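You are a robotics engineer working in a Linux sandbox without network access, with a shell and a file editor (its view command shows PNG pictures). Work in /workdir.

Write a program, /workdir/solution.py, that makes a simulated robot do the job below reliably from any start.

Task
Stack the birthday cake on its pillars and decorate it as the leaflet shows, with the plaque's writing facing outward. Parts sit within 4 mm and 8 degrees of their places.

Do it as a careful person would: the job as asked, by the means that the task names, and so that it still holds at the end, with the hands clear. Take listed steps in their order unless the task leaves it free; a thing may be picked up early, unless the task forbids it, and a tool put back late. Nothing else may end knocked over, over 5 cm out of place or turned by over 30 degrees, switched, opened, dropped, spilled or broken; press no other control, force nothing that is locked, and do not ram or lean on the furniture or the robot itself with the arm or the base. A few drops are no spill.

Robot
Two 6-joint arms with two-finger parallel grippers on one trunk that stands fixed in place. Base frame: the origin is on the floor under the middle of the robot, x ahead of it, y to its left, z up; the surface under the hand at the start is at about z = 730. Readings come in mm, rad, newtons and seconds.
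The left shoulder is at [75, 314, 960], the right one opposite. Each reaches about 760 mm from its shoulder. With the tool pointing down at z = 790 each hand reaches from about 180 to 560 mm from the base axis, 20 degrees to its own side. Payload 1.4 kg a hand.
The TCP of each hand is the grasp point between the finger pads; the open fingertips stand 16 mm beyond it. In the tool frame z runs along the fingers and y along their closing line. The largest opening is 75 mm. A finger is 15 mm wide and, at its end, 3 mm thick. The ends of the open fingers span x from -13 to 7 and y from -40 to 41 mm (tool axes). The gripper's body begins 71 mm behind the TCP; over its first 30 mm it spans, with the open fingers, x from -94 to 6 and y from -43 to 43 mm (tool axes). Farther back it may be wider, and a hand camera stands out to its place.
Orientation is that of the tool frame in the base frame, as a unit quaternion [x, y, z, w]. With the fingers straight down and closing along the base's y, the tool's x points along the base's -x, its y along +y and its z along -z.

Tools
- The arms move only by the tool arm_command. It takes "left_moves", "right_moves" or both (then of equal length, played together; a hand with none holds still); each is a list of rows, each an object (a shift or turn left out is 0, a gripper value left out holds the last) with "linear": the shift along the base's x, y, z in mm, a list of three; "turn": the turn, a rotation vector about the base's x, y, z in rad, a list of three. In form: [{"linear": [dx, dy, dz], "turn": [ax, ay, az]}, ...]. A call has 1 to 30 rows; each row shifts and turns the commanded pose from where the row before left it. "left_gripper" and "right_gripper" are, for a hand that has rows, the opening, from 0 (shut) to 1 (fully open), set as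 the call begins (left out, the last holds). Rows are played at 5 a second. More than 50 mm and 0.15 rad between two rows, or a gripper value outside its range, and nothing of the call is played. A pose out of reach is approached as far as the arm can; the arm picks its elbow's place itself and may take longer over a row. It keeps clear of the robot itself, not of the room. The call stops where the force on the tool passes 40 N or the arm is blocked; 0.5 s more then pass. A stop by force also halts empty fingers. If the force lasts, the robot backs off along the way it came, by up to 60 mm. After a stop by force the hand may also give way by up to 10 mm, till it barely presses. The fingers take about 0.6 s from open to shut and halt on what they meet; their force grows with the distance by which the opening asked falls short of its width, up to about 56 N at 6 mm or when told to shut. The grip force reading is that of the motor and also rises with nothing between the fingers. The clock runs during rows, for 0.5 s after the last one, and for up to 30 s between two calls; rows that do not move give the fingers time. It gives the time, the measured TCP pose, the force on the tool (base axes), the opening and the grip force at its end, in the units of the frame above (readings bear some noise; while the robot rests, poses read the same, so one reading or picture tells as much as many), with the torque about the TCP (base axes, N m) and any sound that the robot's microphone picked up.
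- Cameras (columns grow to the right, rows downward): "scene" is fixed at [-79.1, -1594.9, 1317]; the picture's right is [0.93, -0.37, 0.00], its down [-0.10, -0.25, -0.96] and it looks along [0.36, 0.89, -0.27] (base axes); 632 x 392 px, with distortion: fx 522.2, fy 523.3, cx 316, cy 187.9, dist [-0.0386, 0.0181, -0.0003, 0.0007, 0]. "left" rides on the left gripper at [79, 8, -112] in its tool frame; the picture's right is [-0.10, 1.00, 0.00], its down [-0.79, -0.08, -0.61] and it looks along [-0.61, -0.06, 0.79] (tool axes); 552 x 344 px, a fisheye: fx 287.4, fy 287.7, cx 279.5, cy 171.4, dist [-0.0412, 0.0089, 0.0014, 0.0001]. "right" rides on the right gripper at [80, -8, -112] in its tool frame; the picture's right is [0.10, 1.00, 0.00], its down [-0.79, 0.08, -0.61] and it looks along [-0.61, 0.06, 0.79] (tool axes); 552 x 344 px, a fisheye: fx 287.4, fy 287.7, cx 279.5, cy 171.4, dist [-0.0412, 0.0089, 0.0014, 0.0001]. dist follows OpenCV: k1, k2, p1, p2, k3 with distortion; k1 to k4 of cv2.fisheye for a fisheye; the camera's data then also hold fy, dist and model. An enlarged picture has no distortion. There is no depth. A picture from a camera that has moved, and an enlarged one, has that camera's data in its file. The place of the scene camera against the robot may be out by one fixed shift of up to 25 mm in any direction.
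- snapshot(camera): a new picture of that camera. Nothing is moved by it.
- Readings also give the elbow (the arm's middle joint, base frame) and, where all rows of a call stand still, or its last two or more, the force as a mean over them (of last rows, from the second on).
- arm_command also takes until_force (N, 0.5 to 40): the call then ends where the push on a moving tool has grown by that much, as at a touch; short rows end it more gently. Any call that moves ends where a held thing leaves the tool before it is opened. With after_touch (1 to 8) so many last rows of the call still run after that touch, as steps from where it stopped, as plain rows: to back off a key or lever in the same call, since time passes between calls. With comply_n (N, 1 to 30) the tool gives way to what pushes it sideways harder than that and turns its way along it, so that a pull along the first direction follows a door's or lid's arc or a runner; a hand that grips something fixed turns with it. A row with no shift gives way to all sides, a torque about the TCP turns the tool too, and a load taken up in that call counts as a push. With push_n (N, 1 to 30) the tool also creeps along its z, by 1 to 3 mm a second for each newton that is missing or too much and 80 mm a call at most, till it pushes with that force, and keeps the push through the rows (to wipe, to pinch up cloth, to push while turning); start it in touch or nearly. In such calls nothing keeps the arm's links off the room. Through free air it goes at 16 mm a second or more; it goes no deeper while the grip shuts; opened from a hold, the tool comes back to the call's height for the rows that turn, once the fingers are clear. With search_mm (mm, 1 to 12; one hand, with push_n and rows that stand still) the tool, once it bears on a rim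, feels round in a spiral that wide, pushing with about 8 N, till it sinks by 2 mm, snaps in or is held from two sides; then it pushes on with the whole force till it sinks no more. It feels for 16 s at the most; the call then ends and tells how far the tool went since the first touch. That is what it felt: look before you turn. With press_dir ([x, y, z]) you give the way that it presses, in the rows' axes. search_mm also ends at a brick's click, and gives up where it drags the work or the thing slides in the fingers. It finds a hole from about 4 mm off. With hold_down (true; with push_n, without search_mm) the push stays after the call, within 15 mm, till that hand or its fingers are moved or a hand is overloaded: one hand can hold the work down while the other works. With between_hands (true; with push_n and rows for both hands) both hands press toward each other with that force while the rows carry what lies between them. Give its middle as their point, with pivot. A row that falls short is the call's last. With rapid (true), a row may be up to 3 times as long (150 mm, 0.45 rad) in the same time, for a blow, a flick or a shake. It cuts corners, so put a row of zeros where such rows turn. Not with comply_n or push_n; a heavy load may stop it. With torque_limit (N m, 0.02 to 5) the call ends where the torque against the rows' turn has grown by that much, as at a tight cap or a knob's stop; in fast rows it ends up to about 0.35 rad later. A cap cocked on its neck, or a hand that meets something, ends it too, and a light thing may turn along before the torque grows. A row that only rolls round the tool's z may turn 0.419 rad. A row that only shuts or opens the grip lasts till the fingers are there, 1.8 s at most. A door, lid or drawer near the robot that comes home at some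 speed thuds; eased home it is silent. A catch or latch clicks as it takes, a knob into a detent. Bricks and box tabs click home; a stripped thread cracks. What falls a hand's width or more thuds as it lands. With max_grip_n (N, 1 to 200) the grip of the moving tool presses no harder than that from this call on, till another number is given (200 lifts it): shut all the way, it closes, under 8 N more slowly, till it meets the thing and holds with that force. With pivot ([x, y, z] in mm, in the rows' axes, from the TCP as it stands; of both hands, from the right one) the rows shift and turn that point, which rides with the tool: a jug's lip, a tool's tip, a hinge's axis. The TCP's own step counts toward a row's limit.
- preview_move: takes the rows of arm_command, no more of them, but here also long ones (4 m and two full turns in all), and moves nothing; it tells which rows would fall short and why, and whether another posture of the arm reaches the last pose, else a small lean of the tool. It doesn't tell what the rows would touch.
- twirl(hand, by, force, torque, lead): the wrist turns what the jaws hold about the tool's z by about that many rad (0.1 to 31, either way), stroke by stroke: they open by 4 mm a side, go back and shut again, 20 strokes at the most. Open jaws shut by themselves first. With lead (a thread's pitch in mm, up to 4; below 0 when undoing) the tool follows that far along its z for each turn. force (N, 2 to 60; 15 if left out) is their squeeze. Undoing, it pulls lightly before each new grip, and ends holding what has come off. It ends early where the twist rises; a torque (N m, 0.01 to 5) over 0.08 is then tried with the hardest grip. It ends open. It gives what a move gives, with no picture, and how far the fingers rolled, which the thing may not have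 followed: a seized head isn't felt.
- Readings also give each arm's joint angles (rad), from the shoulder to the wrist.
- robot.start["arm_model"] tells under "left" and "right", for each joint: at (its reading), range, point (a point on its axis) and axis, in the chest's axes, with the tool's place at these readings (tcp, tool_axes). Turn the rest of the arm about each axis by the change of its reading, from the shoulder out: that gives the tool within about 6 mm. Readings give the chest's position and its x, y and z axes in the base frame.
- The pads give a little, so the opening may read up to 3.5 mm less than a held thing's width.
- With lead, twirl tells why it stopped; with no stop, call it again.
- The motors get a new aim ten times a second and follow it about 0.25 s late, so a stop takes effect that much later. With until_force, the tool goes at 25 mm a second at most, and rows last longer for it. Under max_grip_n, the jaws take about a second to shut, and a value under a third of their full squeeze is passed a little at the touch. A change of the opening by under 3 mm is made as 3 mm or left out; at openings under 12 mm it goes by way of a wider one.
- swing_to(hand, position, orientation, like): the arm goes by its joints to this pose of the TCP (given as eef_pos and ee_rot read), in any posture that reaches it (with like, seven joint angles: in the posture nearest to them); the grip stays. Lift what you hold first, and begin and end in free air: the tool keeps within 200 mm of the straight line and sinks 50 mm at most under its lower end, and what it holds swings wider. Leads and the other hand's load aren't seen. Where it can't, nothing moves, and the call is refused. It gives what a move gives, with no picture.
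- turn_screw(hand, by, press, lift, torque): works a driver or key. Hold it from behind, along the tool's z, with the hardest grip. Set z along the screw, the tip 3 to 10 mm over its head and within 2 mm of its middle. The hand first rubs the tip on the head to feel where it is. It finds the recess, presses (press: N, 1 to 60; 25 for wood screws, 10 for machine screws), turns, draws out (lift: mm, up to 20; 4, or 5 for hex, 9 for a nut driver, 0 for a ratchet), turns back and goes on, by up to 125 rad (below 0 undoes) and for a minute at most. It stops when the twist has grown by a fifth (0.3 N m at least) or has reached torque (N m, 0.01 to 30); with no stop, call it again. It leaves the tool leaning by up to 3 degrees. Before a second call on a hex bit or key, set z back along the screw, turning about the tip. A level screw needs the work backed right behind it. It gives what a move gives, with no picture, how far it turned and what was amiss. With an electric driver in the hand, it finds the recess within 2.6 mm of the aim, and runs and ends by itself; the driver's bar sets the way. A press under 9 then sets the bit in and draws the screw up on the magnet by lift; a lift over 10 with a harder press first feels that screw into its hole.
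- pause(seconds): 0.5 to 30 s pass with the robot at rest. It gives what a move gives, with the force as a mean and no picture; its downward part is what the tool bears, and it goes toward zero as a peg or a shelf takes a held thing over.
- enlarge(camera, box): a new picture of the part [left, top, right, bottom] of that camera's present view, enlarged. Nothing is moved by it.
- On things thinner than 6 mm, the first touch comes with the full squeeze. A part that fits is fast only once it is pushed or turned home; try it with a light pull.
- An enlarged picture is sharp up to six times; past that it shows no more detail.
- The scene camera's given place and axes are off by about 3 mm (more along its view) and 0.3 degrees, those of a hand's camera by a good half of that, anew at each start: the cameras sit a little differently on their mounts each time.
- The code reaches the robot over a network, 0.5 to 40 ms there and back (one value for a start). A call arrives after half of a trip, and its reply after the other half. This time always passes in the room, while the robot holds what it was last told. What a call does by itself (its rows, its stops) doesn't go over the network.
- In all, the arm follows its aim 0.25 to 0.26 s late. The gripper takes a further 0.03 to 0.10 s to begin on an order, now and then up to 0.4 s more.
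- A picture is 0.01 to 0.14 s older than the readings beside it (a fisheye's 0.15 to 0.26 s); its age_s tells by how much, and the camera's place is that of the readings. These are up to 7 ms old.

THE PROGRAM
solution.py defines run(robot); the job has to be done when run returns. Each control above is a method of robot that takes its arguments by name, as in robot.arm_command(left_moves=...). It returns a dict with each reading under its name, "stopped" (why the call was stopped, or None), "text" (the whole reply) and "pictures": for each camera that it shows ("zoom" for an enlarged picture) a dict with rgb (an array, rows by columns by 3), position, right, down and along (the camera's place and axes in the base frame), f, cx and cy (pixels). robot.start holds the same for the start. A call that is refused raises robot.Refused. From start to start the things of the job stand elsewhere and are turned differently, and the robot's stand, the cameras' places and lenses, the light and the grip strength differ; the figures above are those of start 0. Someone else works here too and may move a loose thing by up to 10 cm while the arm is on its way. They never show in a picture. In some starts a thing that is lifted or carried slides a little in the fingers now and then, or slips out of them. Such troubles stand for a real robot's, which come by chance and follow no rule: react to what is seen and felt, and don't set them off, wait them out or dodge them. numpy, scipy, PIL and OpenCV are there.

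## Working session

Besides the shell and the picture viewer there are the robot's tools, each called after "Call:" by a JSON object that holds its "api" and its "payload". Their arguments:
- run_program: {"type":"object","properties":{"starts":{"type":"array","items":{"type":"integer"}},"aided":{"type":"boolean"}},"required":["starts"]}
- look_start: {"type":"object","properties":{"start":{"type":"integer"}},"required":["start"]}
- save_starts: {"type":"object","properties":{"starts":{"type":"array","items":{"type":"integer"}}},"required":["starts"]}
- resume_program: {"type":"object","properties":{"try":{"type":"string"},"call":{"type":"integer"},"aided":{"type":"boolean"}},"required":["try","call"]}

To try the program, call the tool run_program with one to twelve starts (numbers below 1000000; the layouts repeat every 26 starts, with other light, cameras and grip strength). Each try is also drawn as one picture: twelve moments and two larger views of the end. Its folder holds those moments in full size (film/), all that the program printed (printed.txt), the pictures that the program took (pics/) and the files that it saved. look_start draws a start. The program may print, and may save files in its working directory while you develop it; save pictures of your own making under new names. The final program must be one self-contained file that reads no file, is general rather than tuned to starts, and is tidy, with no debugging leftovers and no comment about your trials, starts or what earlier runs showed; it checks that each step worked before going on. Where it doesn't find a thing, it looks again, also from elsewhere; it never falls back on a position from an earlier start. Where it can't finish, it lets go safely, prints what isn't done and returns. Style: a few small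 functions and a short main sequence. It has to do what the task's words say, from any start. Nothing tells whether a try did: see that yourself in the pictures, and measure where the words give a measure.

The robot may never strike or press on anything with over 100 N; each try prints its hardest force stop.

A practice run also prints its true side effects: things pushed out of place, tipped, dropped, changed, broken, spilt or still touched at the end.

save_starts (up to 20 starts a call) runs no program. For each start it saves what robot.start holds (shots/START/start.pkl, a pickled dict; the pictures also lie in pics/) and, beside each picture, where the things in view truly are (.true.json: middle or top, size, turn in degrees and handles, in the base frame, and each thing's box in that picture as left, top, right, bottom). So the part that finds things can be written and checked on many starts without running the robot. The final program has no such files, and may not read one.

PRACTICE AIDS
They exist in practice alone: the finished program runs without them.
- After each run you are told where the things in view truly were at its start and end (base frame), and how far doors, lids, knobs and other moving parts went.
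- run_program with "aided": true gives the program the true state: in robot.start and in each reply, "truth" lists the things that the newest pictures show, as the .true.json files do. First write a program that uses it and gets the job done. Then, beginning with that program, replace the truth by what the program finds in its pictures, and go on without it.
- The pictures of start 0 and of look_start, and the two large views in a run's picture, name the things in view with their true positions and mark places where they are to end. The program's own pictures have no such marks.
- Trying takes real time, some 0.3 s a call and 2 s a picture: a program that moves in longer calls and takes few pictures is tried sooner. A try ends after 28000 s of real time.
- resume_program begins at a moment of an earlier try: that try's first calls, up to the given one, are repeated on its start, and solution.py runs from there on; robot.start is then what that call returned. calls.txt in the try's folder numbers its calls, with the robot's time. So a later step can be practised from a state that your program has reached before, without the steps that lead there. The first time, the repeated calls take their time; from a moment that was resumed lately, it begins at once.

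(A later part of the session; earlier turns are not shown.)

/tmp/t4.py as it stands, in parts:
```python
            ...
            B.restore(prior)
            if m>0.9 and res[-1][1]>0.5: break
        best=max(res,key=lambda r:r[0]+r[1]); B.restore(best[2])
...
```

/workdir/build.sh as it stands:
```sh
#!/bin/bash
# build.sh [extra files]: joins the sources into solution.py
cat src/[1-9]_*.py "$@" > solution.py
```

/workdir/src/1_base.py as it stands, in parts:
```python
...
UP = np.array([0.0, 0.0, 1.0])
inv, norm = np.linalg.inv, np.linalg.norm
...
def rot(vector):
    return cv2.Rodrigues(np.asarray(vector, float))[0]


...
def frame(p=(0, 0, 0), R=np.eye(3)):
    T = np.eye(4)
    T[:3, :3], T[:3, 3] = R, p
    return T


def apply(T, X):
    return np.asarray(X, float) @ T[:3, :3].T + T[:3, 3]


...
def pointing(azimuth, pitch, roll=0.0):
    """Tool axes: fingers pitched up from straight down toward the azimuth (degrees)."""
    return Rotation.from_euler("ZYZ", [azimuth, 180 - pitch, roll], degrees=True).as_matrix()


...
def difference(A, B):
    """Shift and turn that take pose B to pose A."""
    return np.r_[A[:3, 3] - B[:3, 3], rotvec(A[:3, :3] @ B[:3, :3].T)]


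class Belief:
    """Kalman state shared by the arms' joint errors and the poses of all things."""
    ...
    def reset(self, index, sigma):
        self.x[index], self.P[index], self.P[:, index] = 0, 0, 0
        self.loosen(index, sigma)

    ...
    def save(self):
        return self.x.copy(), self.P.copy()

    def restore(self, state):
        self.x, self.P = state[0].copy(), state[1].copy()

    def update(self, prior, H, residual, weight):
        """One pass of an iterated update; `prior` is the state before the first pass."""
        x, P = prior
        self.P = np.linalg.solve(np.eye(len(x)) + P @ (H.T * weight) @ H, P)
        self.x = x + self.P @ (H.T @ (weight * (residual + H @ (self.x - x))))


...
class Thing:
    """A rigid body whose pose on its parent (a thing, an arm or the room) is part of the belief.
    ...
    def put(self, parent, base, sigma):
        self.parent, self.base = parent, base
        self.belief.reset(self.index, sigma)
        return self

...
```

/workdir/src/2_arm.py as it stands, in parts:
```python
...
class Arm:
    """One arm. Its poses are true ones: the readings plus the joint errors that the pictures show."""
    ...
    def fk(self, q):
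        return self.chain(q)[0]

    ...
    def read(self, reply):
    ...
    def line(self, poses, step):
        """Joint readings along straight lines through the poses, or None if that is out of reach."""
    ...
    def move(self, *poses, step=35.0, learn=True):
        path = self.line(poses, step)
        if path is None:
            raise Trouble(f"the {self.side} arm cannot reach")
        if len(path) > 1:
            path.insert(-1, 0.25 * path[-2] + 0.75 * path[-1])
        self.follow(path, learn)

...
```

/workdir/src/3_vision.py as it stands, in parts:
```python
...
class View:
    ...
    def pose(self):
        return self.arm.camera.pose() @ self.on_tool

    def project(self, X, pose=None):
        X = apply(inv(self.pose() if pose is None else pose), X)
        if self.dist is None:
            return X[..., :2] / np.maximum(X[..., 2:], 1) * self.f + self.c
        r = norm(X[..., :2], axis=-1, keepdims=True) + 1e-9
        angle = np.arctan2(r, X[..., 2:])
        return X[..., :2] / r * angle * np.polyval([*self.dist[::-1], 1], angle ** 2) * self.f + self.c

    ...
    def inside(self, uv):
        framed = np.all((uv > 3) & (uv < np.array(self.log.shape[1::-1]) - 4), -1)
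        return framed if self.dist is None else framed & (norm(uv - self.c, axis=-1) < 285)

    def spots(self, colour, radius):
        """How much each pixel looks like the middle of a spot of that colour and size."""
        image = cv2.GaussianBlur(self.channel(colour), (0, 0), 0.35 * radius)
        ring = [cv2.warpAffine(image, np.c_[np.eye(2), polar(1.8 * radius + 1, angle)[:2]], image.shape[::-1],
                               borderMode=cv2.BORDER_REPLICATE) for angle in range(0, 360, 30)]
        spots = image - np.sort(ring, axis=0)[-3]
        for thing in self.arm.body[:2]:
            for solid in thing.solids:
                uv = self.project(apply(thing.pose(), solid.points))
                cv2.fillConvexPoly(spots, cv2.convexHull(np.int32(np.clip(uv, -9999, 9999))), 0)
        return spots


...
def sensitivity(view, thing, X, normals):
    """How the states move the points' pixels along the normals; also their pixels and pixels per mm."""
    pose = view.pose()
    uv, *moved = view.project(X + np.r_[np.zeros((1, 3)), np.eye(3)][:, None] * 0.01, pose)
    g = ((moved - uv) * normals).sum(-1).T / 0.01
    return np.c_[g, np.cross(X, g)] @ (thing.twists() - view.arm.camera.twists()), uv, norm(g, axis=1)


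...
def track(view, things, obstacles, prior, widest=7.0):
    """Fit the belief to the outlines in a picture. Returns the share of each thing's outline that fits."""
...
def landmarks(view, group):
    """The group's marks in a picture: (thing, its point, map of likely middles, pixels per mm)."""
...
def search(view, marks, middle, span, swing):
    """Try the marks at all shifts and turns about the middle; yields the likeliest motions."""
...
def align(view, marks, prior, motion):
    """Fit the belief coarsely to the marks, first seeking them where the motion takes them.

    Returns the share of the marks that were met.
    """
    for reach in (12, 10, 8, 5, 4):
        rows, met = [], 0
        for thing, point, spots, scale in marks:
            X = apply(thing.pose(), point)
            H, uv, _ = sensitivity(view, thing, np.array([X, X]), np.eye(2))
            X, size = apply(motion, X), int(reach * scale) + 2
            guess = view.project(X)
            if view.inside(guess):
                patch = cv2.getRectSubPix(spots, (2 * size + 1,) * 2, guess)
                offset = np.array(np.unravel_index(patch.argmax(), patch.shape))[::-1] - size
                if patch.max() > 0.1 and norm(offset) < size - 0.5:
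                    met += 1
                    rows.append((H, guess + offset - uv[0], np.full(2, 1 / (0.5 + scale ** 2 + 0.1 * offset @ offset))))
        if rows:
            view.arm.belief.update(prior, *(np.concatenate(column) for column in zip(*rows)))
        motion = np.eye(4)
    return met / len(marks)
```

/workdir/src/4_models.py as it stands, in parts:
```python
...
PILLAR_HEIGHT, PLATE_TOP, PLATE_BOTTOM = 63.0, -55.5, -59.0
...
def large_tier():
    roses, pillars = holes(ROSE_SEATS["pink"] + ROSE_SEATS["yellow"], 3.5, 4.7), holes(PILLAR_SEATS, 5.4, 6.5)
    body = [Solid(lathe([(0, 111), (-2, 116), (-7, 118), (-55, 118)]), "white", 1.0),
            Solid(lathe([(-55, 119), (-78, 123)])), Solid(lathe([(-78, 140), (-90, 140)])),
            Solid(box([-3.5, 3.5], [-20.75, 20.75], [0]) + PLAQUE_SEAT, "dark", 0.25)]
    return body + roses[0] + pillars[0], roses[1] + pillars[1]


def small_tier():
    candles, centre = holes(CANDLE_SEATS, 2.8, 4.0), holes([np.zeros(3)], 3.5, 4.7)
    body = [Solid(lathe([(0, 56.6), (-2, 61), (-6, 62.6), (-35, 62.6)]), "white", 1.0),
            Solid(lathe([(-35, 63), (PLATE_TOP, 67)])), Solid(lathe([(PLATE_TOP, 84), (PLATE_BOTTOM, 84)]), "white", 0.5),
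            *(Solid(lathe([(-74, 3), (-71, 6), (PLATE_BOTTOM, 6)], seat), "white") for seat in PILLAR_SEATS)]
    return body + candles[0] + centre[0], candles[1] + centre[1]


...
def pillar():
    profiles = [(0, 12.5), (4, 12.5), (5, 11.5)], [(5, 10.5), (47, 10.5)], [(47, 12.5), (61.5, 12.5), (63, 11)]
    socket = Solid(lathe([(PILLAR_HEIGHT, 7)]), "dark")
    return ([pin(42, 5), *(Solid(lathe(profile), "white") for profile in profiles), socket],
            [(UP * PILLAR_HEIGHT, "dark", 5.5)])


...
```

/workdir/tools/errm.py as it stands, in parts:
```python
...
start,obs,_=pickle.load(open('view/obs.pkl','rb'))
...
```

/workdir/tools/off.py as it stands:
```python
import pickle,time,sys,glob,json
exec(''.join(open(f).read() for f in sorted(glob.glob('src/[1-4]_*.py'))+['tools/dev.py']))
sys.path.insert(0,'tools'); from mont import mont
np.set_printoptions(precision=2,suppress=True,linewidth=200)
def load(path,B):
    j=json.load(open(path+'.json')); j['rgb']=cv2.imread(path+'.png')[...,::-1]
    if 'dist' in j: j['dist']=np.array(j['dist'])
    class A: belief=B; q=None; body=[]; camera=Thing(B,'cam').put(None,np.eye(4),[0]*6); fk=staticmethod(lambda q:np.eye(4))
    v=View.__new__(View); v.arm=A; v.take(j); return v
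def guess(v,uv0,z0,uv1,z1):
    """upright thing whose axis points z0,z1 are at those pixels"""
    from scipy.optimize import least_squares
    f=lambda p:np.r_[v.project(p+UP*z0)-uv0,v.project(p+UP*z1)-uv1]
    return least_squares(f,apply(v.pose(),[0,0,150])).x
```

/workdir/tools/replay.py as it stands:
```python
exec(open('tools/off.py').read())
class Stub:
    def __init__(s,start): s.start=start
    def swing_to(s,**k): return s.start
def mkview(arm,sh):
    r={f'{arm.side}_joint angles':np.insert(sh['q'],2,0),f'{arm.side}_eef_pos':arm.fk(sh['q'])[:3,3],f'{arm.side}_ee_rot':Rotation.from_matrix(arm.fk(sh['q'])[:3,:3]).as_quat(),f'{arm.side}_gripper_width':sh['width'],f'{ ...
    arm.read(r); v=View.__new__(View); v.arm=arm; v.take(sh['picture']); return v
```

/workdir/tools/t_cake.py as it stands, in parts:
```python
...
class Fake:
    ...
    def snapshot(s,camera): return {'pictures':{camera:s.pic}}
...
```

View /workdir/view/m1.png

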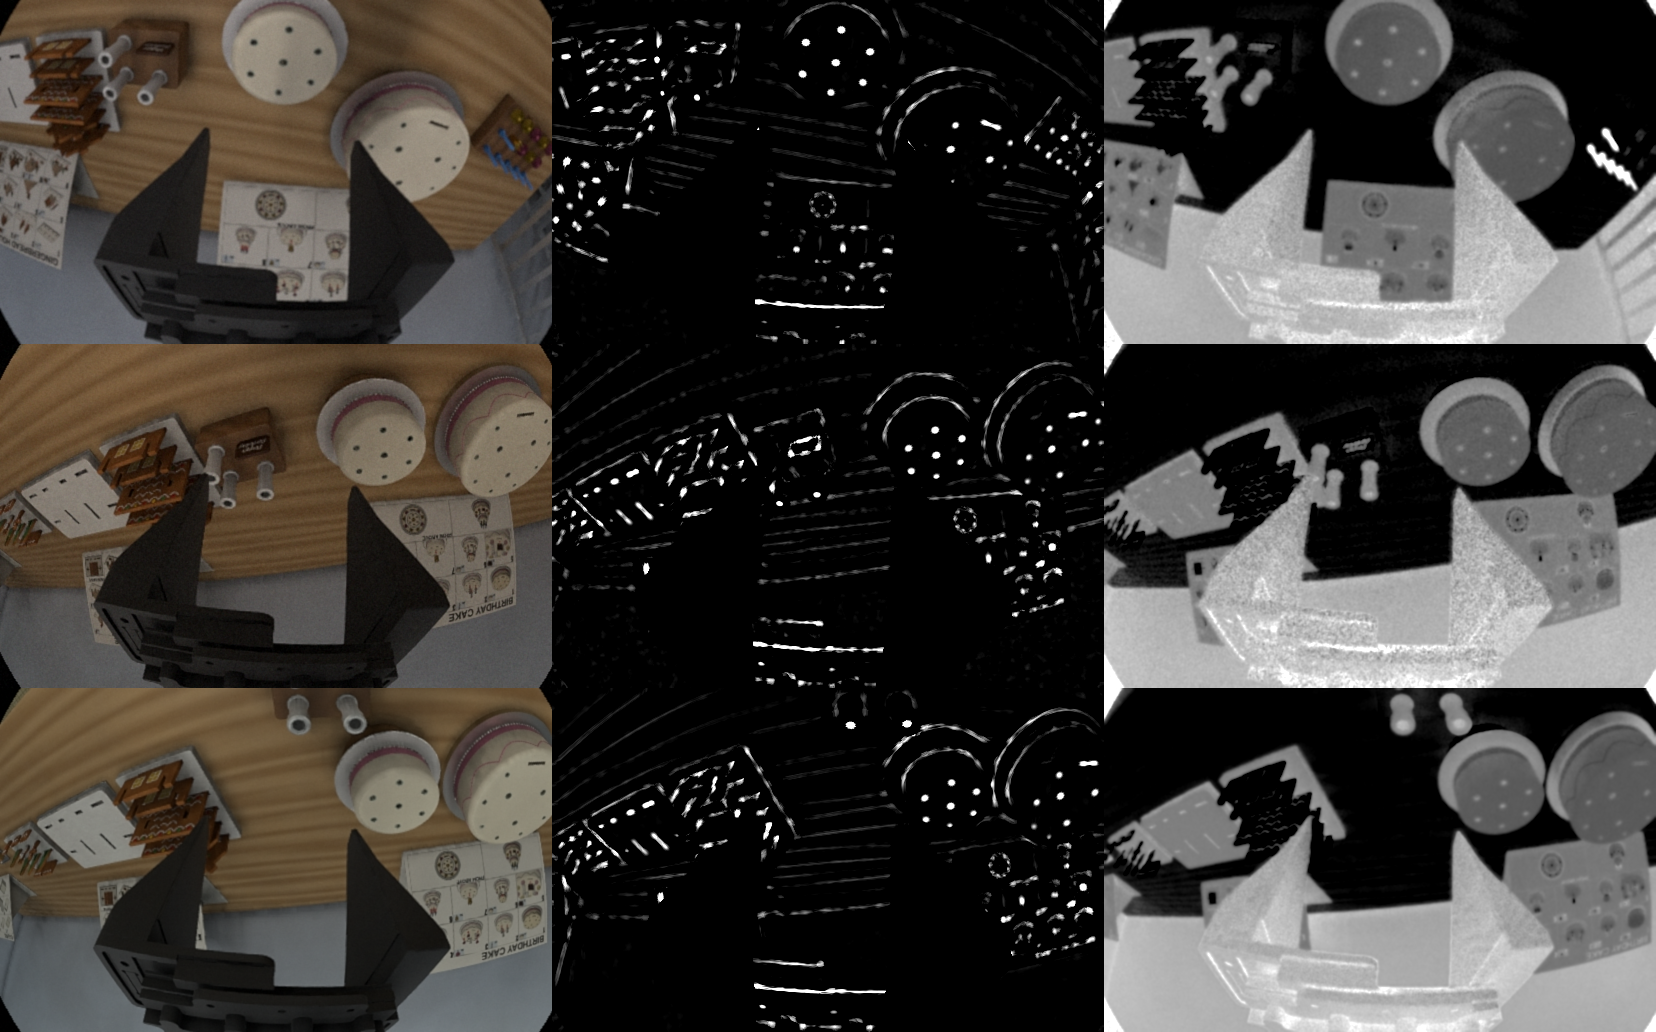

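```bash
cd /workdir && python3 - <<'EOF'
s=open('src/3_vision.py').read()
s=s.replace("spots = image - np.sort(ring, axis=0)[-3]","spots = image - np.sort(ring, axis=0)[-3 if colour == \"dark\" else -5]")
a=s.index("    for reach in (12, 10, 8, 5, 4):")
s=s[:a]+'''    for reach in (10, 8, 5, 4):
        met = []
        for thing, point, spots, scale in marks:
            guess, size = view.project(apply(motion @ thing.pose(), point)), int(reach * scale) + 2
            if view.inside(guess):
                patch = cv2.getRectSubPix(spots, (2 * size + 1,) * 2, guess)
                offset = np.array(np.unravel_index(patch.argmax(), patch.shape))[::-1] - size
                if patch.max() > 0.1 and norm(offset) < size - 0.5:
                    met.append((thing, point, guess + offset, 1 / (0.5 + 4 * scale ** 2 + 0.1 * offset @ offset)))
        for _ in range(3 if met else 0):
            rows = []
            for thing, point, spot, weight in met:
                H, uv, _ = sensitivity(view, thing, apply(thing.pose(), [point, point]), np.eye(2))
                rows.append((H, spot - uv[0], np.full(2, weight)))
            view.arm.belief.update(prior, *(np.concatenate(column) for column in zip(*rows)))
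        motion = np.eye(4)
    return len(met) / len(marks)
'''
open('src/3_vision.py','w').write(s)
s=open('src/4_models.py').read()
s=s.replace('[(UP * PILLAR_HEIGHT, "dark", 5.5)]','[(UP * PILLAR_HEIGHT, "dark", 5.5), (UP * 58, "white", 13), (UP * 5, "white", 13)]')
open('src/4_models.py','w').write(s)
EOF
sed -i 's/if m>0.9 and res/if m>0.6 and res/' /tmp/t4.py;  (python3 /tmp/t4.py 26 27 28 29 30 31 > /tmp/o1 &  python3 /tmp/t4.py 32 33 34 35 36 37 > /tmp/o2; wait); cat /tmp/o1 /tmp/o2 | grep -v -E "(tray|cake|tier) (left|right) 1.00/0.[6-9]. \[" | grep -v "   end"
```

```text
26 block right 0.89/0.53 [ 381. -448.] 8.0 1.6s
27 block right 0.89/0.53 [ 455. -524.] -6.0 2.6s
28 tray left 0.93/0.88 [463. 264.] -1.0 3.3s
28 block right 0.89/0.70 [ 542. -437.] -14.0 1.7s
29 block right 0.89/0.57 [ 397. -439.] 18.0 1.6s
30 tray left 0.93/0.86 [467. 255.] 18.0 2.9s
30 block right 0.22/0.00 0.44/0.11 0.44/0.18 0.22/0.00 0.33/0.00 [ 463. -321.] 7.0 3.4s
31 block right 0.89/0.54 [ 508. -495.] -1.0 2.3s
32 cake right 0.64/0.24 1.00/0.82 [614. -51.] -4.0 4.5s
32 block right 0.89/0.57 [ 383. -486.] 9.0 1.8s
33 tray left 0.93/0.87 [460. 283.] 31.0 3.7s
33 block right 0.89/0.68 [ 360. -428.] -2.0 0.7s
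34 block right 0.78/0.60 [ 537. -501.] 4.0 1.8s
35 block right 0.89/0.53 [ 447. -491.] -14.0 2.5s
36 block right 0.78/0.75 [ 370. -402.] 32.0 2.0s
37 block right 0.89/0.66 [ 434. -504.] -17.0 0.9s
```

```bash
cd /workdir && cat > /tmp/t7.py <<'EOF'
exec(open('tools/replay.py').read())
E=[]
for s in range(26,38):
    d=pickle.load(open(f'runs/014_start{s}/shots.pkl','rb')); T=d['start']['truth']; tr={t['name']:t for t in T}
    B=Belief(); arm=Arm(Stub(d['start']),'right',B); B.reset(arm.offset,[.04]*6)
    P=lambda t,z:frame([*t['centre'][:2],z],rot(UP*np.radians(t['yaw']+90)))
    S0=[.3,.3,.3,0,0,0.005]
    cake=Thing(B,'cake',*large_tier()).put(None,P(tr['large cake tier'],820),S0)
    tier=Thing(B,'tier',*small_tier()).put(None,P(tr['small cake tier'],844),S0)
    for sh in d['shots']:
        if sh['side']!='right': continue
        v=mkview(arm,sh); root={'cake':cake}.get(sh['tag'],tier); prior=B.save(); mk=landmarks(v,[root]); obst=[cake,tier]+arm.body
        for M in search(v,mk,root.pose()[:3,3],50,0.07):
            m=align(v,mk,prior,M); f=track(v,[cake,tier],obst,prior,3) if m>0.8 else {}
            if m>0.8: break
            B.restore(prior)
        if sh['tag']=='tier': dd=difference(arm.pose(),arm.fk(arm.q)); dr=B.x[arm.drift]*1000
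    e=B.x[arm.offset]*1000; E.append(e); print(s,'off',e.round(),'drift',dr.round(),'tcp',dd[:3].round(),np.degrees(dd[3:]).round(1),'mount',B.x[arm.camera.index][:3].round(1))
print(np.sqrt(np.mean(np.square(E),0))); print(np.corrcoef(np.array(E).T))
EOF
python3 /tmp/t7.py
```

```text
26 off [ -5. -15.  21. -21. -20. -29.] drift [ 3. -1.  1. -3. -3. -1.] tcp [1. 2. 0.] [ 0.8 -0.9  1.8] mount [-0.1  0.1  0.3]
27 off [ -5.  67. -59.  73.  13.   0.] drift [ 8.  6.  2. -3. -3.  4.] tcp [ -0.  -4. -10.] [-0.8  4.8 -0.1] mount [-1.5  2.9 -0.3]
28 off [-15. -30.  40. -37. -40.  10.] drift [ 1. -1. -2. -1. -2.  0.] tcp [-1.  3.  0.] [ 2.5 -1.6 -0.6] mount [ 1.6 -0.7 -0.1]
29 off [ -3. -56.  63. -57. -32. -62.] drift [ 1. -4. -3.  1. -2. -2.] tcp [-3.  3.  3.] [ 0.8 -3.   3.8] mount [ 2.2 -0.3 -0.4]
30 off [ 13. -45.  57. -62.  25.  53.] drift [ 2. -1. -1. -0. -0.  2.] tcp [1. 4. 2.] [-0.3 -2.9 -2.7] mount [ 1.1 -0.8 -0. ]
31 off [  1.  -4.   5.   3.  -2. -45.] drift [ 3.  0.  1. -3. -3. -2.] tcp [-1. -0. -1.] [-0.5  0.2  2.9] mount [-0.5  1.2  0.2]
32 off [-17.  55. -50.  65. -12.   1.] drift [ 7.  4.  3. -6. -4.  3.] tcp [-1. -3. -8.] [ 0.6  4.2 -0.6] mount [-2.2  4.5  0.2]
33 off [-10.  46. -52.  68.   5.   9.] drift [ 6.  5.  2. -6. -5.  3.] tcp [-1. -3. -4.] [-0.2  3.6 -0.9] mount [-2.5  3.2 -0.2]
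34 off [-21. -13.  27. -16. -41.   4.] drift [ 1. -0. -1. -3. -4.  0.] tcp [-2.  1. -3.] [ 2.5 -0.1 -0.6] mount [0.5 1.  0.1]
35 off [-16.   9.   0.  11. -13.  52.] drift [ 3.  2.  3. -6. -3.  3.] tcp [-1.  0. -4.] [ 1.6  1.2 -3.5] mount [-1.1  1.6  0.6]
36 off [ -8.  -4.   3.   5. -13.   9.] drift [ 2.  1.  0. -3. -6.  1.] tcp [-2.  1.  0.] [ 1.   0.2 -0.7] mount [ 0.1  1.2 -0. ]
37 off [ -3.  -5.   4.   1.  -3. -10.] drift [ 2.  1.  1. -4. -5. -0.] tcp [-0.  0. -0.] [ 0.1 -0.1  0.6] mount [-0.6  2.1  0.2]
[11.49 36.89 39.45 44.25 22.53 32.39]
[[ 1.   -0.36  0.31 -0.36  0.68 -0.08]
 [-0.36  1.   -0.99  0.99  0.37  0.16]
 [ 0.31 -0.99  1.   -1.   -0.39 -0.11]
 [-0.36  0.99 -1.    1.    0.34  0.09]
 [ 0.68  0.37 -0.39  0.34  1.    0.34]
 [-0.08  0.16 -0.11  0.09  0.34  1.  ]]
```

```bash
cd /workdir && cat tools/errm.py | head -40; cat > /tmp/survey.py <<'EOF'
import pickle
def viewpoint(point, R, distance, lean=22):
    return frame(point - R @ (distance * np.array([-np.sin(np.radians(lean)), 0, np.cos(np.radians(lean))]) + [79, 0, -112]), R)
def run(robot):
    B=Belief(); A={s:Arm(robot,s,B) for s in ('left','right')}; L,R=A['left'],A['right']
    shots=[]; tr={t['name']:np.array(t['centre']) for t in robot.start['truth']}
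    def keep(a,tag):
        r=robot.snapshot(camera=a.side)
        shots.append(dict(tag=tag,side=a.side,q=a.q,width=a.width,picture=r['pictures'][a.side],truth=r.get('truth')))
    L.move(frame([270,430,990],pointing(30,5)))
    c=tr['large cake tier']+UP*45; t=tr['small cake tier']+UP*37; m=(c+t)/2
    for p,az,pitch,roll,d,lean in [(t,0,15,0,330,22),(t,0,0,0,260,30),(t,30,30,0,300,22),(t,-30,30,0,300,22),(t,0,30,70,330,22),(t,0,30,-70,330,22),(t,0,-15,0,330,45),(t,0,55,70,330,22),(t,0,55,-70,330,22),
        (c,25,25,0,330,22),(c,25,40,0,330,22),(c,60,30,0,300,22),(c,-10,30,0,300,22),(c,25,50,60,330,22),(c,25,50,-60,330,22),(c,25,10,0,420,45),(c,0,70,80,400,10),(c,25,20,0,560,40)]:
        T=viewpoint(p,pointing(az,pitch,roll),d,lean)
        if T[2,3]<905: print('low',az,pitch,roll,T[2,3]); continue
        if R.line([T],35) is None: print('far',az,pitch,roll); continue
        try: R.move(T); keep(R,'cake' if p is c else 'tier')
        except Trouble as e: print(e)
    pickle.dump(dict(start={k:v for k,v in robot.start.items() if k!='pictures'},shots=shots),open('shots.pkl','wb'))
EOF
./build.sh /tmp/survey.py
```

```text
import sys,pickle,numpy as np,cv2
sys.path.insert(0,'tools')
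from vis import *; from kin import *
from scipy.optimize import least_squares
np.set_printoptions(precision=1,suppress=True,linewidth=200)
start,obs,_=pickle.load(open('view/obs.pkl','rb'))
_,log=pickle.load(open('runs/008_start2/log.pkl','rb'))
C=np.array([587,-20,820.]); RC=Rot.from_euler('z',1,degrees=True).as_matrix()
for side in ('left','right'):
    k=Kin(start,side); O=[o for o in obs if o['e']['side']==side and o['res'].std()<0.2 and len(o['idx'])>=6]
    prev={}; ql=None
    for e in log:
        if e['side']!=side or e['tag']=='pic': continue
        q=np.array(e['r'][side+'_joint angles'])[[0,1,3,4,5,6]]
        if ql is not None: prev[e['r']['clock']]=np.sign(q-ql)
        ql=q
    for o in O:
        r=o['e']['r']; p=np.array(r[side+'_eef_pos']); Rt=Rot.from_quat(r[side+'_ee_rot']).as_matrix()
        q=np.array(r[side+'_joint angles'])[[0,1,3,4,5,6]]; o['q']=k.ik(p,Rt,q)[0]; p,Rt=k.fk(o['q'])
        o['mt']=Rt.T@(o['c'].p-p); o['mR']=Rt.T@o['c'].R; o['s']=prev[r['clock']]
        _,_,P,A=k.fk(o['q'],True); com=[(P[1]+P[2])/2,(P[2]+P[3])/2,P[4],(P[5]+p-45*Rt[:,0])/2]; ms=[1.2,1.0,.5,.7]; first=[1,2,3,5]
        o['g']=np.array([sum(np.cross(c-P[j],[0,0,-9.81*m])@A[j] for c,m,f in zip(com,ms,first) if f>=j) for j in range(6)])/1000
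    mt=np.mean([o['mt'] for o in O],0); mR=Rot.from_matrix([o['mR'] for o in O]).mean().as_matrix()
    print(side,mt,np.std([o['mt'] for o in O],0),mR.T.round(3).tolist())
    for mode in ('off','off+g','off+g+back'):
        def res(x,show=False):
            out=[]
            for o in O:
                q=o['q']+x[:6]/1000
                if 'g' in mode: q=q+x[12:18]*o['g']/1000
                if 'back' in mode: q=q+x[18:24]*o['s']/1000
                p,R=k.fk(q); pc=p+R@(mt+x[6:9]); Rc=R@mR@Rot.from_rotvec(x[9:12]/1000).as_matrix()
                Ro=Rot.from_rotvec(o['x'][:3]).as_matrix(); Rtrue=RC@Ro.T; pt=C-Rtrue@o['x'][3:]
                tcp=mR.T@(-mt)
                out.append(np.r_[pt+Rtrue@tcp-pc-Rc@tcp,150*Rot.from_matrix(Rtrue@Rc.T).as_rotvec()])
            if show: return np.array(out)
            return np.r_[np.ravel(out),x[:6]/40,x[6:9]/1.5,x[9:12]/3,x[12:18]/20,x[18:]/10]
        r=least_squares(res,np.zeros(24)); print(mode,r.x[:6],r.x[6:12],r.x[12:18],r.x[18:],'res',res(r.x,True).std(0))
    print(np.c_[res(r.x,True)][::2])
```

Call:
{"api": "run_program", "payload": {"starts": [27,29,32], "aided": true}}

```text
start 27: the program crashed; ended at 34 s after 19 calls; force stops 0; side effects: none; picture: runs/015_start27/film.png
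truly, at the start (base frame, mm): large cake tier middle [588.0, -30.0, 775.0], turned -93.0 degrees; small cake tier middle [442.0, -281.0, 807.0], turned -89.0 degrees; pink sugar rose middle [491.0, 395.0, 760.0], turned -102.0 degrees; yellow sugar rose middle [481.0, 344.0, 760.0], turned -102.0 degrees; pink sugar rose middle [470.0, 293.0, 760.0], turned -102.0 degrees; yellow sugar rose middle [459.0, 242.0, 760.0], turned -102.0 degrees; yellow sugar rose middle [449.0, 191.0, 760.0], turned -102.0 degrees; pink sugar rose middle [541.0, 385.0, 760.0], turned -102.0 degrees; yellow sugar rose middle [531.0, 334.0, 760.0], turned -102.0 degrees; pink sugar rose middle [520.0, 283.0, 760.0], turned -102.0 degrees; gold crown middle [509.0, 232.0, 765.0], turned -102.0 degrees; blue candle middle [499.0, 181.0, 782.0], turned -102.0 degrees; blue candle middle [591.0, 374.0, 782.0], turned -102.0 degrees; blue candle middle [580.0, 323.0, 782.0], turned -102.0 degrees; blue candle middle [570.0, 272.0, 782.0], turned -102.0 degrees; blue candle middle [559.0, 221.0, 782.0], turned -102.0 degrees
truly, at the end (base frame, mm): large cake tier middle [588.0, -30.0, 775.0], turned -93.0 degrees; small cake tier middle [442.0, -281.0, 807.0], turned -89.0 degrees; pink sugar rose middle [491.0, 395.0, 760.0], turned -102.0 degrees; yellow sugar rose middle [459.0, 242.0, 760.0], turned -102.0 degrees; yellow sugar rose middle [449.0, 191.0, 760.0], turned -102.0 degrees; pink sugar rose middle [541.0, 385.0, 760.0], turned -102.0 degrees; yellow sugar rose middle [531.0, 334.0, 760.0], turned -102.0 degrees; pink sugar rose middle [520.0, 283.0, 760.0], turned -102.0 degrees; gold crown middle [509.0, 232.0, 765.0], turned -102.0 degrees; blue candle middle [499.0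, 181.0, 782.0], turned -102.0 degrees; blue candle middle [591.0, 374.0, 782.0], turned -102.0 degrees; blue candle middle [580.0, 323.0, 782.0], turned -102.0 degrees; blue candle middle [570.0, 272.0, 782.0], turned -102.0 degrees; blue candle middle [559.0, 221.0, 782.0], turned -102.0 degrees; blue candle middle [548.0, 171.0, 782.0], turned -102.0 degrees; chocolate plaque middle [462.0, -460.0, 792.0], turned -93.0 degrees
far 0 -15 0
Traceback (most recent call last):
  File "solution.py", line 628, in run
    try: R.move(T); keep(R,'cake' if p is c else 'tier')
         ~~~~~~^^^
  File "solution.py", line 315, in move
    self.follow(path, learn)
    ~~~~~~~~~~~^^^^^^^^^^^^^
  File "solution.py", line 288, in follow
    self.send(commands + commands[-1:] * 2)
    ~~~~~~~~~^^^^^^^^^^^^^^^^^^^^^^^^^^^^^^
  File "solution.py", line 274, in send
    self.synchronise()
    ~~~~~~~~~~~~~~~~^^
  File "solution.py", line 260, in synchronise
    self.read(self.robot.swing_to(hand=self.side, position=T[:3, 3].tolist(),
              ~~~~~~~~~~~~~~~~~~~^^^^^^^^^^^^^^^^^^^^^^^^^^^^^^^^^^^^^^^^^^^^
Refused: it found no way there; nothing moved

start 29: the program ran to its end; ended at 70 s after 35 calls; force stops 0; side effects: none; picture: runs/015_start29/film.png
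truly, at the start (base frame, mm): large cake tier middle [610.0, -39.0, 775.0], turned -87.0 degrees; small cake tier middle [564.0, -293.0, 807.0], turned -94.0 degrees; pink sugar rose middle [510.0, 382.0, 760.0], turned -91.0 degrees; yellow sugar rose middle [509.0, 330.0, 760.0], turned -91.0 degrees; pink sugar rose middle [507.0, 278.0, 760.0], turned -91.0 degrees; yellow sugar rose middle [506.0, 226.0, 760.0], turned -91.0 degrees; yellow sugar rose middle [505.0, 174.0, 760.0], turned -91.0 degrees; pink sugar rose middle [561.0, 380.0, 760.0], turned -91.0 degrees; yellow sugar rose middle [559.0, 328.0, 760.0], turned -91.0 degrees; pink sugar rose middle [558.0, 276.0, 760.0], turned -91.0 degrees; gold crown middle [557.0, 224.0, 765.0], turned -91.0 degrees; blue candle middle [556.0, 172.0, 782.0], turned -91.0 degrees; blue candle middle [612.0, 379.0, 782.0], turned -91.0 degrees; blue candle middle [610.0, 327.0, 782.0], turned -91.0 degrees; blue candle middle [609.0, 275.0, 782.0], turned -91.0 degrees; blue candle middle [608.0, 223.0, 782.0], turned -91.0 degrees
truly, at the end (base frame, mm): large cake tier middle [610.0, -39.0, 775.0], turned -87.0 degrees; small cake tier middle [564.0, -293.0, 807.0], turned -94.0 degrees; pink sugar rose middle [510.0, 382.0, 760.0], turned -91.0 degrees; yellow sugar rose middle [509.0, 330.0, 760.0], turned -91.0 degrees; pink sugar rose middle [507.0, 278.0, 760.0], turned -91.0 degrees; yellow sugar rose middle [506.0, 226.0, 760.0], turned -91.0 degrees; yellow sugar rose middle [505.0, 174.0, 760.0], turned -91.0 degrees; pink sugar rose middle [561.0, 380.0, 760.0], turned -91.0 degrees; yellow sugar rose middle [559.0, 328.0, 760.0], turned -91.0 degrees; pink sugar rose middle [558.0, 276.0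, 760.0], turned -91.0 degrees; gold crown middle [557.0, 224.0, 765.0], turned -91.0 degrees; blue candle middle [556.0, 172.0, 782.0], turned -91.0 degrees; blue candle middle [612.0, 379.0, 782.0], turned -91.0 degrees; blue candle middle [610.0, 327.0, 782.0], turned -91.0 degrees; blue candle middle [609.0, 275.0, 782.0], turned -91.0 degrees; blue candle middle [608.0, 223.0, 782.0], turned -91.0 degrees
far 0 0 0
far 0 -15 0

start 32: the program ran to its end; ended at 72 s after 37 calls; force stops 0; side effects: none; picture: runs/015_start32/film.png
truly, at the start (base frame, mm): large cake tier middle [617.0, -34.0, 775.0], turned -93.0 degrees; small cake tier middle [500.0, -295.0, 807.0], turned -93.0 degrees; pink sugar rose middle [451.0, 391.0, 760.0], turned -101.0 degrees; yellow sugar rose middle [441.0, 340.0, 760.0], turned -101.0 degrees; pink sugar rose middle [431.0, 289.0, 760.0], turned -101.0 degrees; yellow sugar rose middle [421.0, 238.0, 760.0], turned -101.0 degrees; yellow sugar rose middle [411.0, 187.0, 760.0], turned -101.0 degrees; pink sugar rose middle [501.0, 381.0, 760.0], turned -101.0 degrees; yellow sugar rose middle [491.0, 330.0, 760.0], turned -101.0 degrees; pink sugar rose middle [481.0, 279.0, 760.0], turned -101.0 degrees; gold crown middle [471.0, 228.0, 765.0], turned -101.0 degrees; blue candle middle [461.0, 177.0, 782.0], turned -101.0 degrees; blue candle middle [551.0, 371.0, 782.0], turned -101.0 degrees; blue candle middle [541.0, 320.0, 782.0], turned -101.0 degrees; blue candle middle [531.0, 269.0, 782.0], turned -101.0 degrees; blue candle middle [521.0, 218.0, 782.0], turned -101.0 degrees
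truly, at the end (base frame, mm): large cake tier middle [617.0, -34.0, 775.0], turned -93.0 degrees; small cake tier middle [500.0, -295.0, 807.0], turned -93.0 degrees; pink sugar rose middle [451.0, 391.0, 760.0], turned -101.0 degrees; yellow sugar rose middle [441.0, 340.0, 760.0], turned -101.0 degrees; pink sugar rose middle [431.0, 289.0, 760.0], turned -101.0 degrees; yellow sugar rose middle [421.0, 238.0, 760.0], turned -101.0 degrees; yellow sugar rose middle [411.0, 187.0, 760.0], turned -101.0 degrees; pink sugar rose middle [501.0, 381.0, 760.0], turned -101.0 degrees; yellow sugar rose middle [491.0, 330.0, 760.0], turned -101.0 degrees; pink sugar rose middle [481.0, 279.0, 760.0], turned -101.0 degrees; gold crown middle [471.0, 228.0, 765.0], turned -101.0 degrees; blue candle middle [461.0, 177.0, 782.0], turned -101.0 degrees; blue candle middle [551.0, 371.0, 782.0], turned -101.0 degrees; blue candle middle [541.0, 320.0, 782.0], turned -101.0 degrees; blue candle middle [531.0, 269.0, 782.0], turned -101.0 degrees; blue candle middle [521.0, 218.0, 782.0], turned -101.0 degrees
far 0 -15 0
```

```bash
cd /workdir && tail -4 runs/015_start27/calls.txt | cut -c1-600; cat > /tmp/t8.py <<'EOF'
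exec(open('tools/replay.py').read())
from scipy.optimize import least_squares
for s in (29,32):
    d=pickle.load(open(f'runs/015_start{s}/shots.pkl','rb')); T=d['start']['truth']; tr={t['name']:t for t in T}
    P=lambda t,z:frame([*t['centre'][:2],z],rot(UP*np.radians(t['yaw']+90))); O=[]
    for sh in d['shots']:
        B=Belief(); arm=Arm(Stub(d['start']),'right',B); B.reset(arm.offset,[.0]*6); B.reset(arm.camera.index,[6,6,6,.05,.05,.05])
        cake=Thing(B,'cake',*large_tier()).put(None,P(tr['large cake tier'],820),[0]*6); tier=Thing(B,'tier',*small_tier()).put(None,P(tr['small cake tier'],844),[0]*6)
        v=mkview(arm,sh); root={'cake':cake}.get(sh['tag'],tier); prior=B.save(); mk=landmarks(v,[root]); obst=[cake,tier]+arm.body; f={}
        for M in search(v,mk,root.pose()[:3,3],50,0.07):
            m=align(v,mk,prior,M)
            if m>0.8: f=track(v,[cake,tier],obst,prior,5); break
            B.restore(prior)
        if f.get(root,0)>0.5:
            Tt=arm.camera.pose(); e=difference(Tt,arm.fk(arm.q)); R=Tt[:3,:3]; O.append((arm.q,Tt))
            print(s,sh['tag'],np.round(list(f.values()),1),'q',arm.q.round(1),'tcp',e[:3].round(),'rot base',np.degrees(e[3:]).round(1),'tool',np.degrees(R.T@e[3:]).round(1))
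    for mode,sg in (('joint',np.r_[[60]*6,[1.5]*3,[2]*3]),('tool',np.r_[[6]*6,[3]*3,[60]*3]),('both',np.r_[[60]*6,[3]*3,[60]*3])):
        def res(x): return np.array([difference(arm.fk(q+x[:6]/1000)@frame(x[6:9],rot(x[9:]/1000)),Tt)*[1,1,1,200,200,200] for q,Tt in O])
        r=least_squares(lambda x:np.r_[res(x).ravel()/2,x/sg],np.zeros(12)); print(mode,r.x.round(),'res',np.sqrt((res(r.x)**2).mean(0)).round(1),round(r.cost))
EOF
python3 /tmp/t8.py
```

```text
15 24.6 s snapshot
16 30.8 s arm_command
17 30.8 s snapshot
18 33.7 s arm_command
29 tier [0.8 0.8] q [0.  0.5 1.  1.4 1.6 0. ] tcp [-4. -1.  1.] rot base [ 1.2 -3.3  3.9] tool [-2.1 -3.3 -3.5]
29 tier [0.5 0.8] q [-0.2  0.3  1.6  0.9  1.2 -0.6] tcp [-2. -3.  4.] rot base [-0.1 -4.6  3.8] tool [ 0.2 -4.  -4.4]
29 tier [0.8 0.9] q [0.2 0.3 1.5 0.9 1.9 0.7] tcp [-6.  1.  2.] rot base [ 0.9 -1.5  4.1] tool [-3.3 -0.8 -2.8]
29 tier [0.9] q [0.  0.  1.8 0.8 1.6 1.2] tcp [-10.   3.   4.] rot base [-0.8 -3.6  4.7] tool [-3.9  0.4 -4.5]
29 tier [0.7 0.8] q [ 0.   0.1  1.8  0.8  1.6 -1.2] tcp [-1.  0.  6.] rot base [ 0.2 -2.8  4.2] tool [ 1.9 -3.1 -3.6]
29 tier [0.8] q [ 0.  -0.4  2.7 -0.1  1.6  1.2] tcp [-8.  1.  7.] rot base [-2.5 -2.7  3.9] tool [-3.2  0.8 -4.3]
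29 tier [0.2 0.7] q [ 0.  -0.4  2.6 -0.1  1.6 -1.2] tcp [-2.  1.  9.] rot base [-1.8 -3.3  4.3] tool [ 2.2 -3.5 -3.9]
29 cake [0.8 0.9] q [0.4 0.6 1.  1.  1.6 0. ] tcp [-4. -0.  2.] rot base [ 0.8 -2.7  3.8] tool [-1.2 -2.8 -3.7]
29 cake [0.7 0.8] q [0.4 0.3 1.8 0.4 1.6 0. ] tcp [-8.  1.  5.] rot base [-0.1 -2.6  4.1] tool [-1.7 -2.3 -3.9]
29 cake [0.8] q [ 0.3  0.8  0.9  1.1  1.2 -0.7] tcp [-2. -1.  4.] rot base [ 1.4 -4.   3.7] tool [ 0.5 -3.2 -4.5]
29 cake [0.8 0.9] q [0.6 0.8 0.8 1.1 1.9 0.7] tcp [-8.  1. -0.] rot base [ 0.8 -0.6  3.9] tool [-2.7 -0.4 -3. ]
29 cake [0.6 0.8] q [ 0.4  0.1  2.2 -0.1  1.6  1.1] tcp [-12.   1.   6.] rot base [-1.1 -3.2  4.3] tool [-3.   0.3 -4.6]
29 cake [0.8] q [ 0.4  0.1  2.2 -0.   1.6 -1. ] tcp [-6.  1. 10.] rot base [-0.7 -3.   3.9] tool [ 1.3 -2.7 -4. ]
29 cake [0.7 0.8] q [0.4 0.4 1.5 1.2 1.6 0. ] tcp [-5.  1.  0.] rot base [ 2.3 -2.4  4.3] tool [-1.8 -3.1 -4.1]
joint [ -4. -41.  51. -53. -36. -71.   3.  -0.  -1.   0.  -2.  -0.] res [2.5 2.5 3.7 1.1 1.6 1.1] 59
tool [  1. -16.  15. -22. -24.  -1.   4.  -3.  -4.  -4. -18. -66.] res [2.7 2.6 3.1 1.8 3.3 2.3] 101
both [ -4. -36.  46. -50. -37. -46.   4.  -1.  -2.   2.  -7. -25.] res [2.4 2.6 3.5 1.  1.6 1.3] 55
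32 tier [0.8 0.9] q [0.  0.2 1.4 1.2 1.6 0. ] tcp [-0.  0. -6.] rot base [ 0.6  4.  -1. ] tool [-0.3  4.   1.2]
32 tier [0.8 0.8] q [0.  0.7 1.  1.5 1.6 0. ] tcp [ 1.  2. -2.] rot base [ 0.1  3.5 -1. ] tool [-0.1  3.5  1. ]
32 tier [0.3 0.9] q [-0.2  0.   1.8  0.9  1.2 -0.7] tcp [  1.   6. -10.] rot base [ 2.2  4.  -0.6] tool [-3.1  2.3  2.5]
32 tier [0.6 0.9] q [0.3 0.1 1.8 0.9 1.9 0.7] tcp [ 1. -6. -7.] rot base [-0.4  4.2 -0.8] tool [ 2.5  3.4 -0.5]
32 tier [0.7 0.9] q [ 0.  -0.2  2.   0.8  1.6  1.2] tcp [  0.  -0. -14.] rot base [ 0.2  3.9 -0.4] tool [3.7 1.3 0.4]
32 tier [0.5 0.9] q [ 0.  -0.2  2.   0.8  1.6 -1.2] tcp [  1.   3. -14.] rot base [ 0.8  3.9 -0.7] tool [-3.8  1.   1. ]
32 tier [0.8] q [ 0.  -0.8  2.8  0.1  1.6  1.2] tcp [  8.  -4. -16.] rot base [0.7 4.9 0.4] tool [4.4 2.4 0.4]
32 tier [0.2 0.7] q [ 0.  -0.8  2.8  0.1  1.6 -1.2] tcp [  8.   4. -20.] rot base [ 0.8  4.1 -0.3] tool [-3.9  1.2  0.8]
32 cake [0.8 1. ] q [0.5 0.7 1.  1.1 1.6 0. ] tcp [  0.  -8. -10.] rot base [-2.2  4.  -1.4] tool [0.8 4.6 1.1]
32 cake [0.6 0.9] q [0.5 0.3 1.8 0.4 1.6 0. ] tcp [  1.  -7. -14.] rot base [-1.6  4.7 -0.8] tool [0.1 4.9 1. ]
32 cake [0.8] q [ 0.3  0.9  0.8  1.1  1.2 -0.7] tcp [-4. -3. -9.] rot base [-1.2  4.6 -1.3] tool [-2.3  3.4  2.8]
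32 cake [0.8 0.8] q [0.6 0.9 0.7 1.2 1.9 0.7] tcp [  3. -12. -11.] rot base [-2.5  3.6 -1.1] tool [ 3.2  3.1 -0.5]
32 cake [0.7] q [ 0.5  0.2  2.2 -0.   1.6 -1. ] tcp [  3.  -3. -19.] rot base [-1.1  4.2 -0.6] tool [-3.7  2.1  1. ]
32 cake [0.8 0.9] q [0.5 0.4 1.4 1.2 1.6 0. ] tcp [ 1. -7. -4.] rot base [-1.9  3.7 -0.7] tool [0.3 4.1 0.6]
joint [-13.  34. -30.  65. -10.   6.  -4.   0.   5.   1.   1.  -0.] res [3.6 3.1 4.6 1.8 1.4 1.2] 101
tool [-10.  16.  -0.  36.  -8.   0.  -5.   0.   6.   2.  16.   8.] res [3.9 3.2 4.  2.9 2.8 1.4] 131
both [-15.  27. -29.  68. -14.   6.  -5.   1.   8.   6.   5.  -2.] res [3.4 3.2 4.2 1.9 1.6 1. ] 88
```

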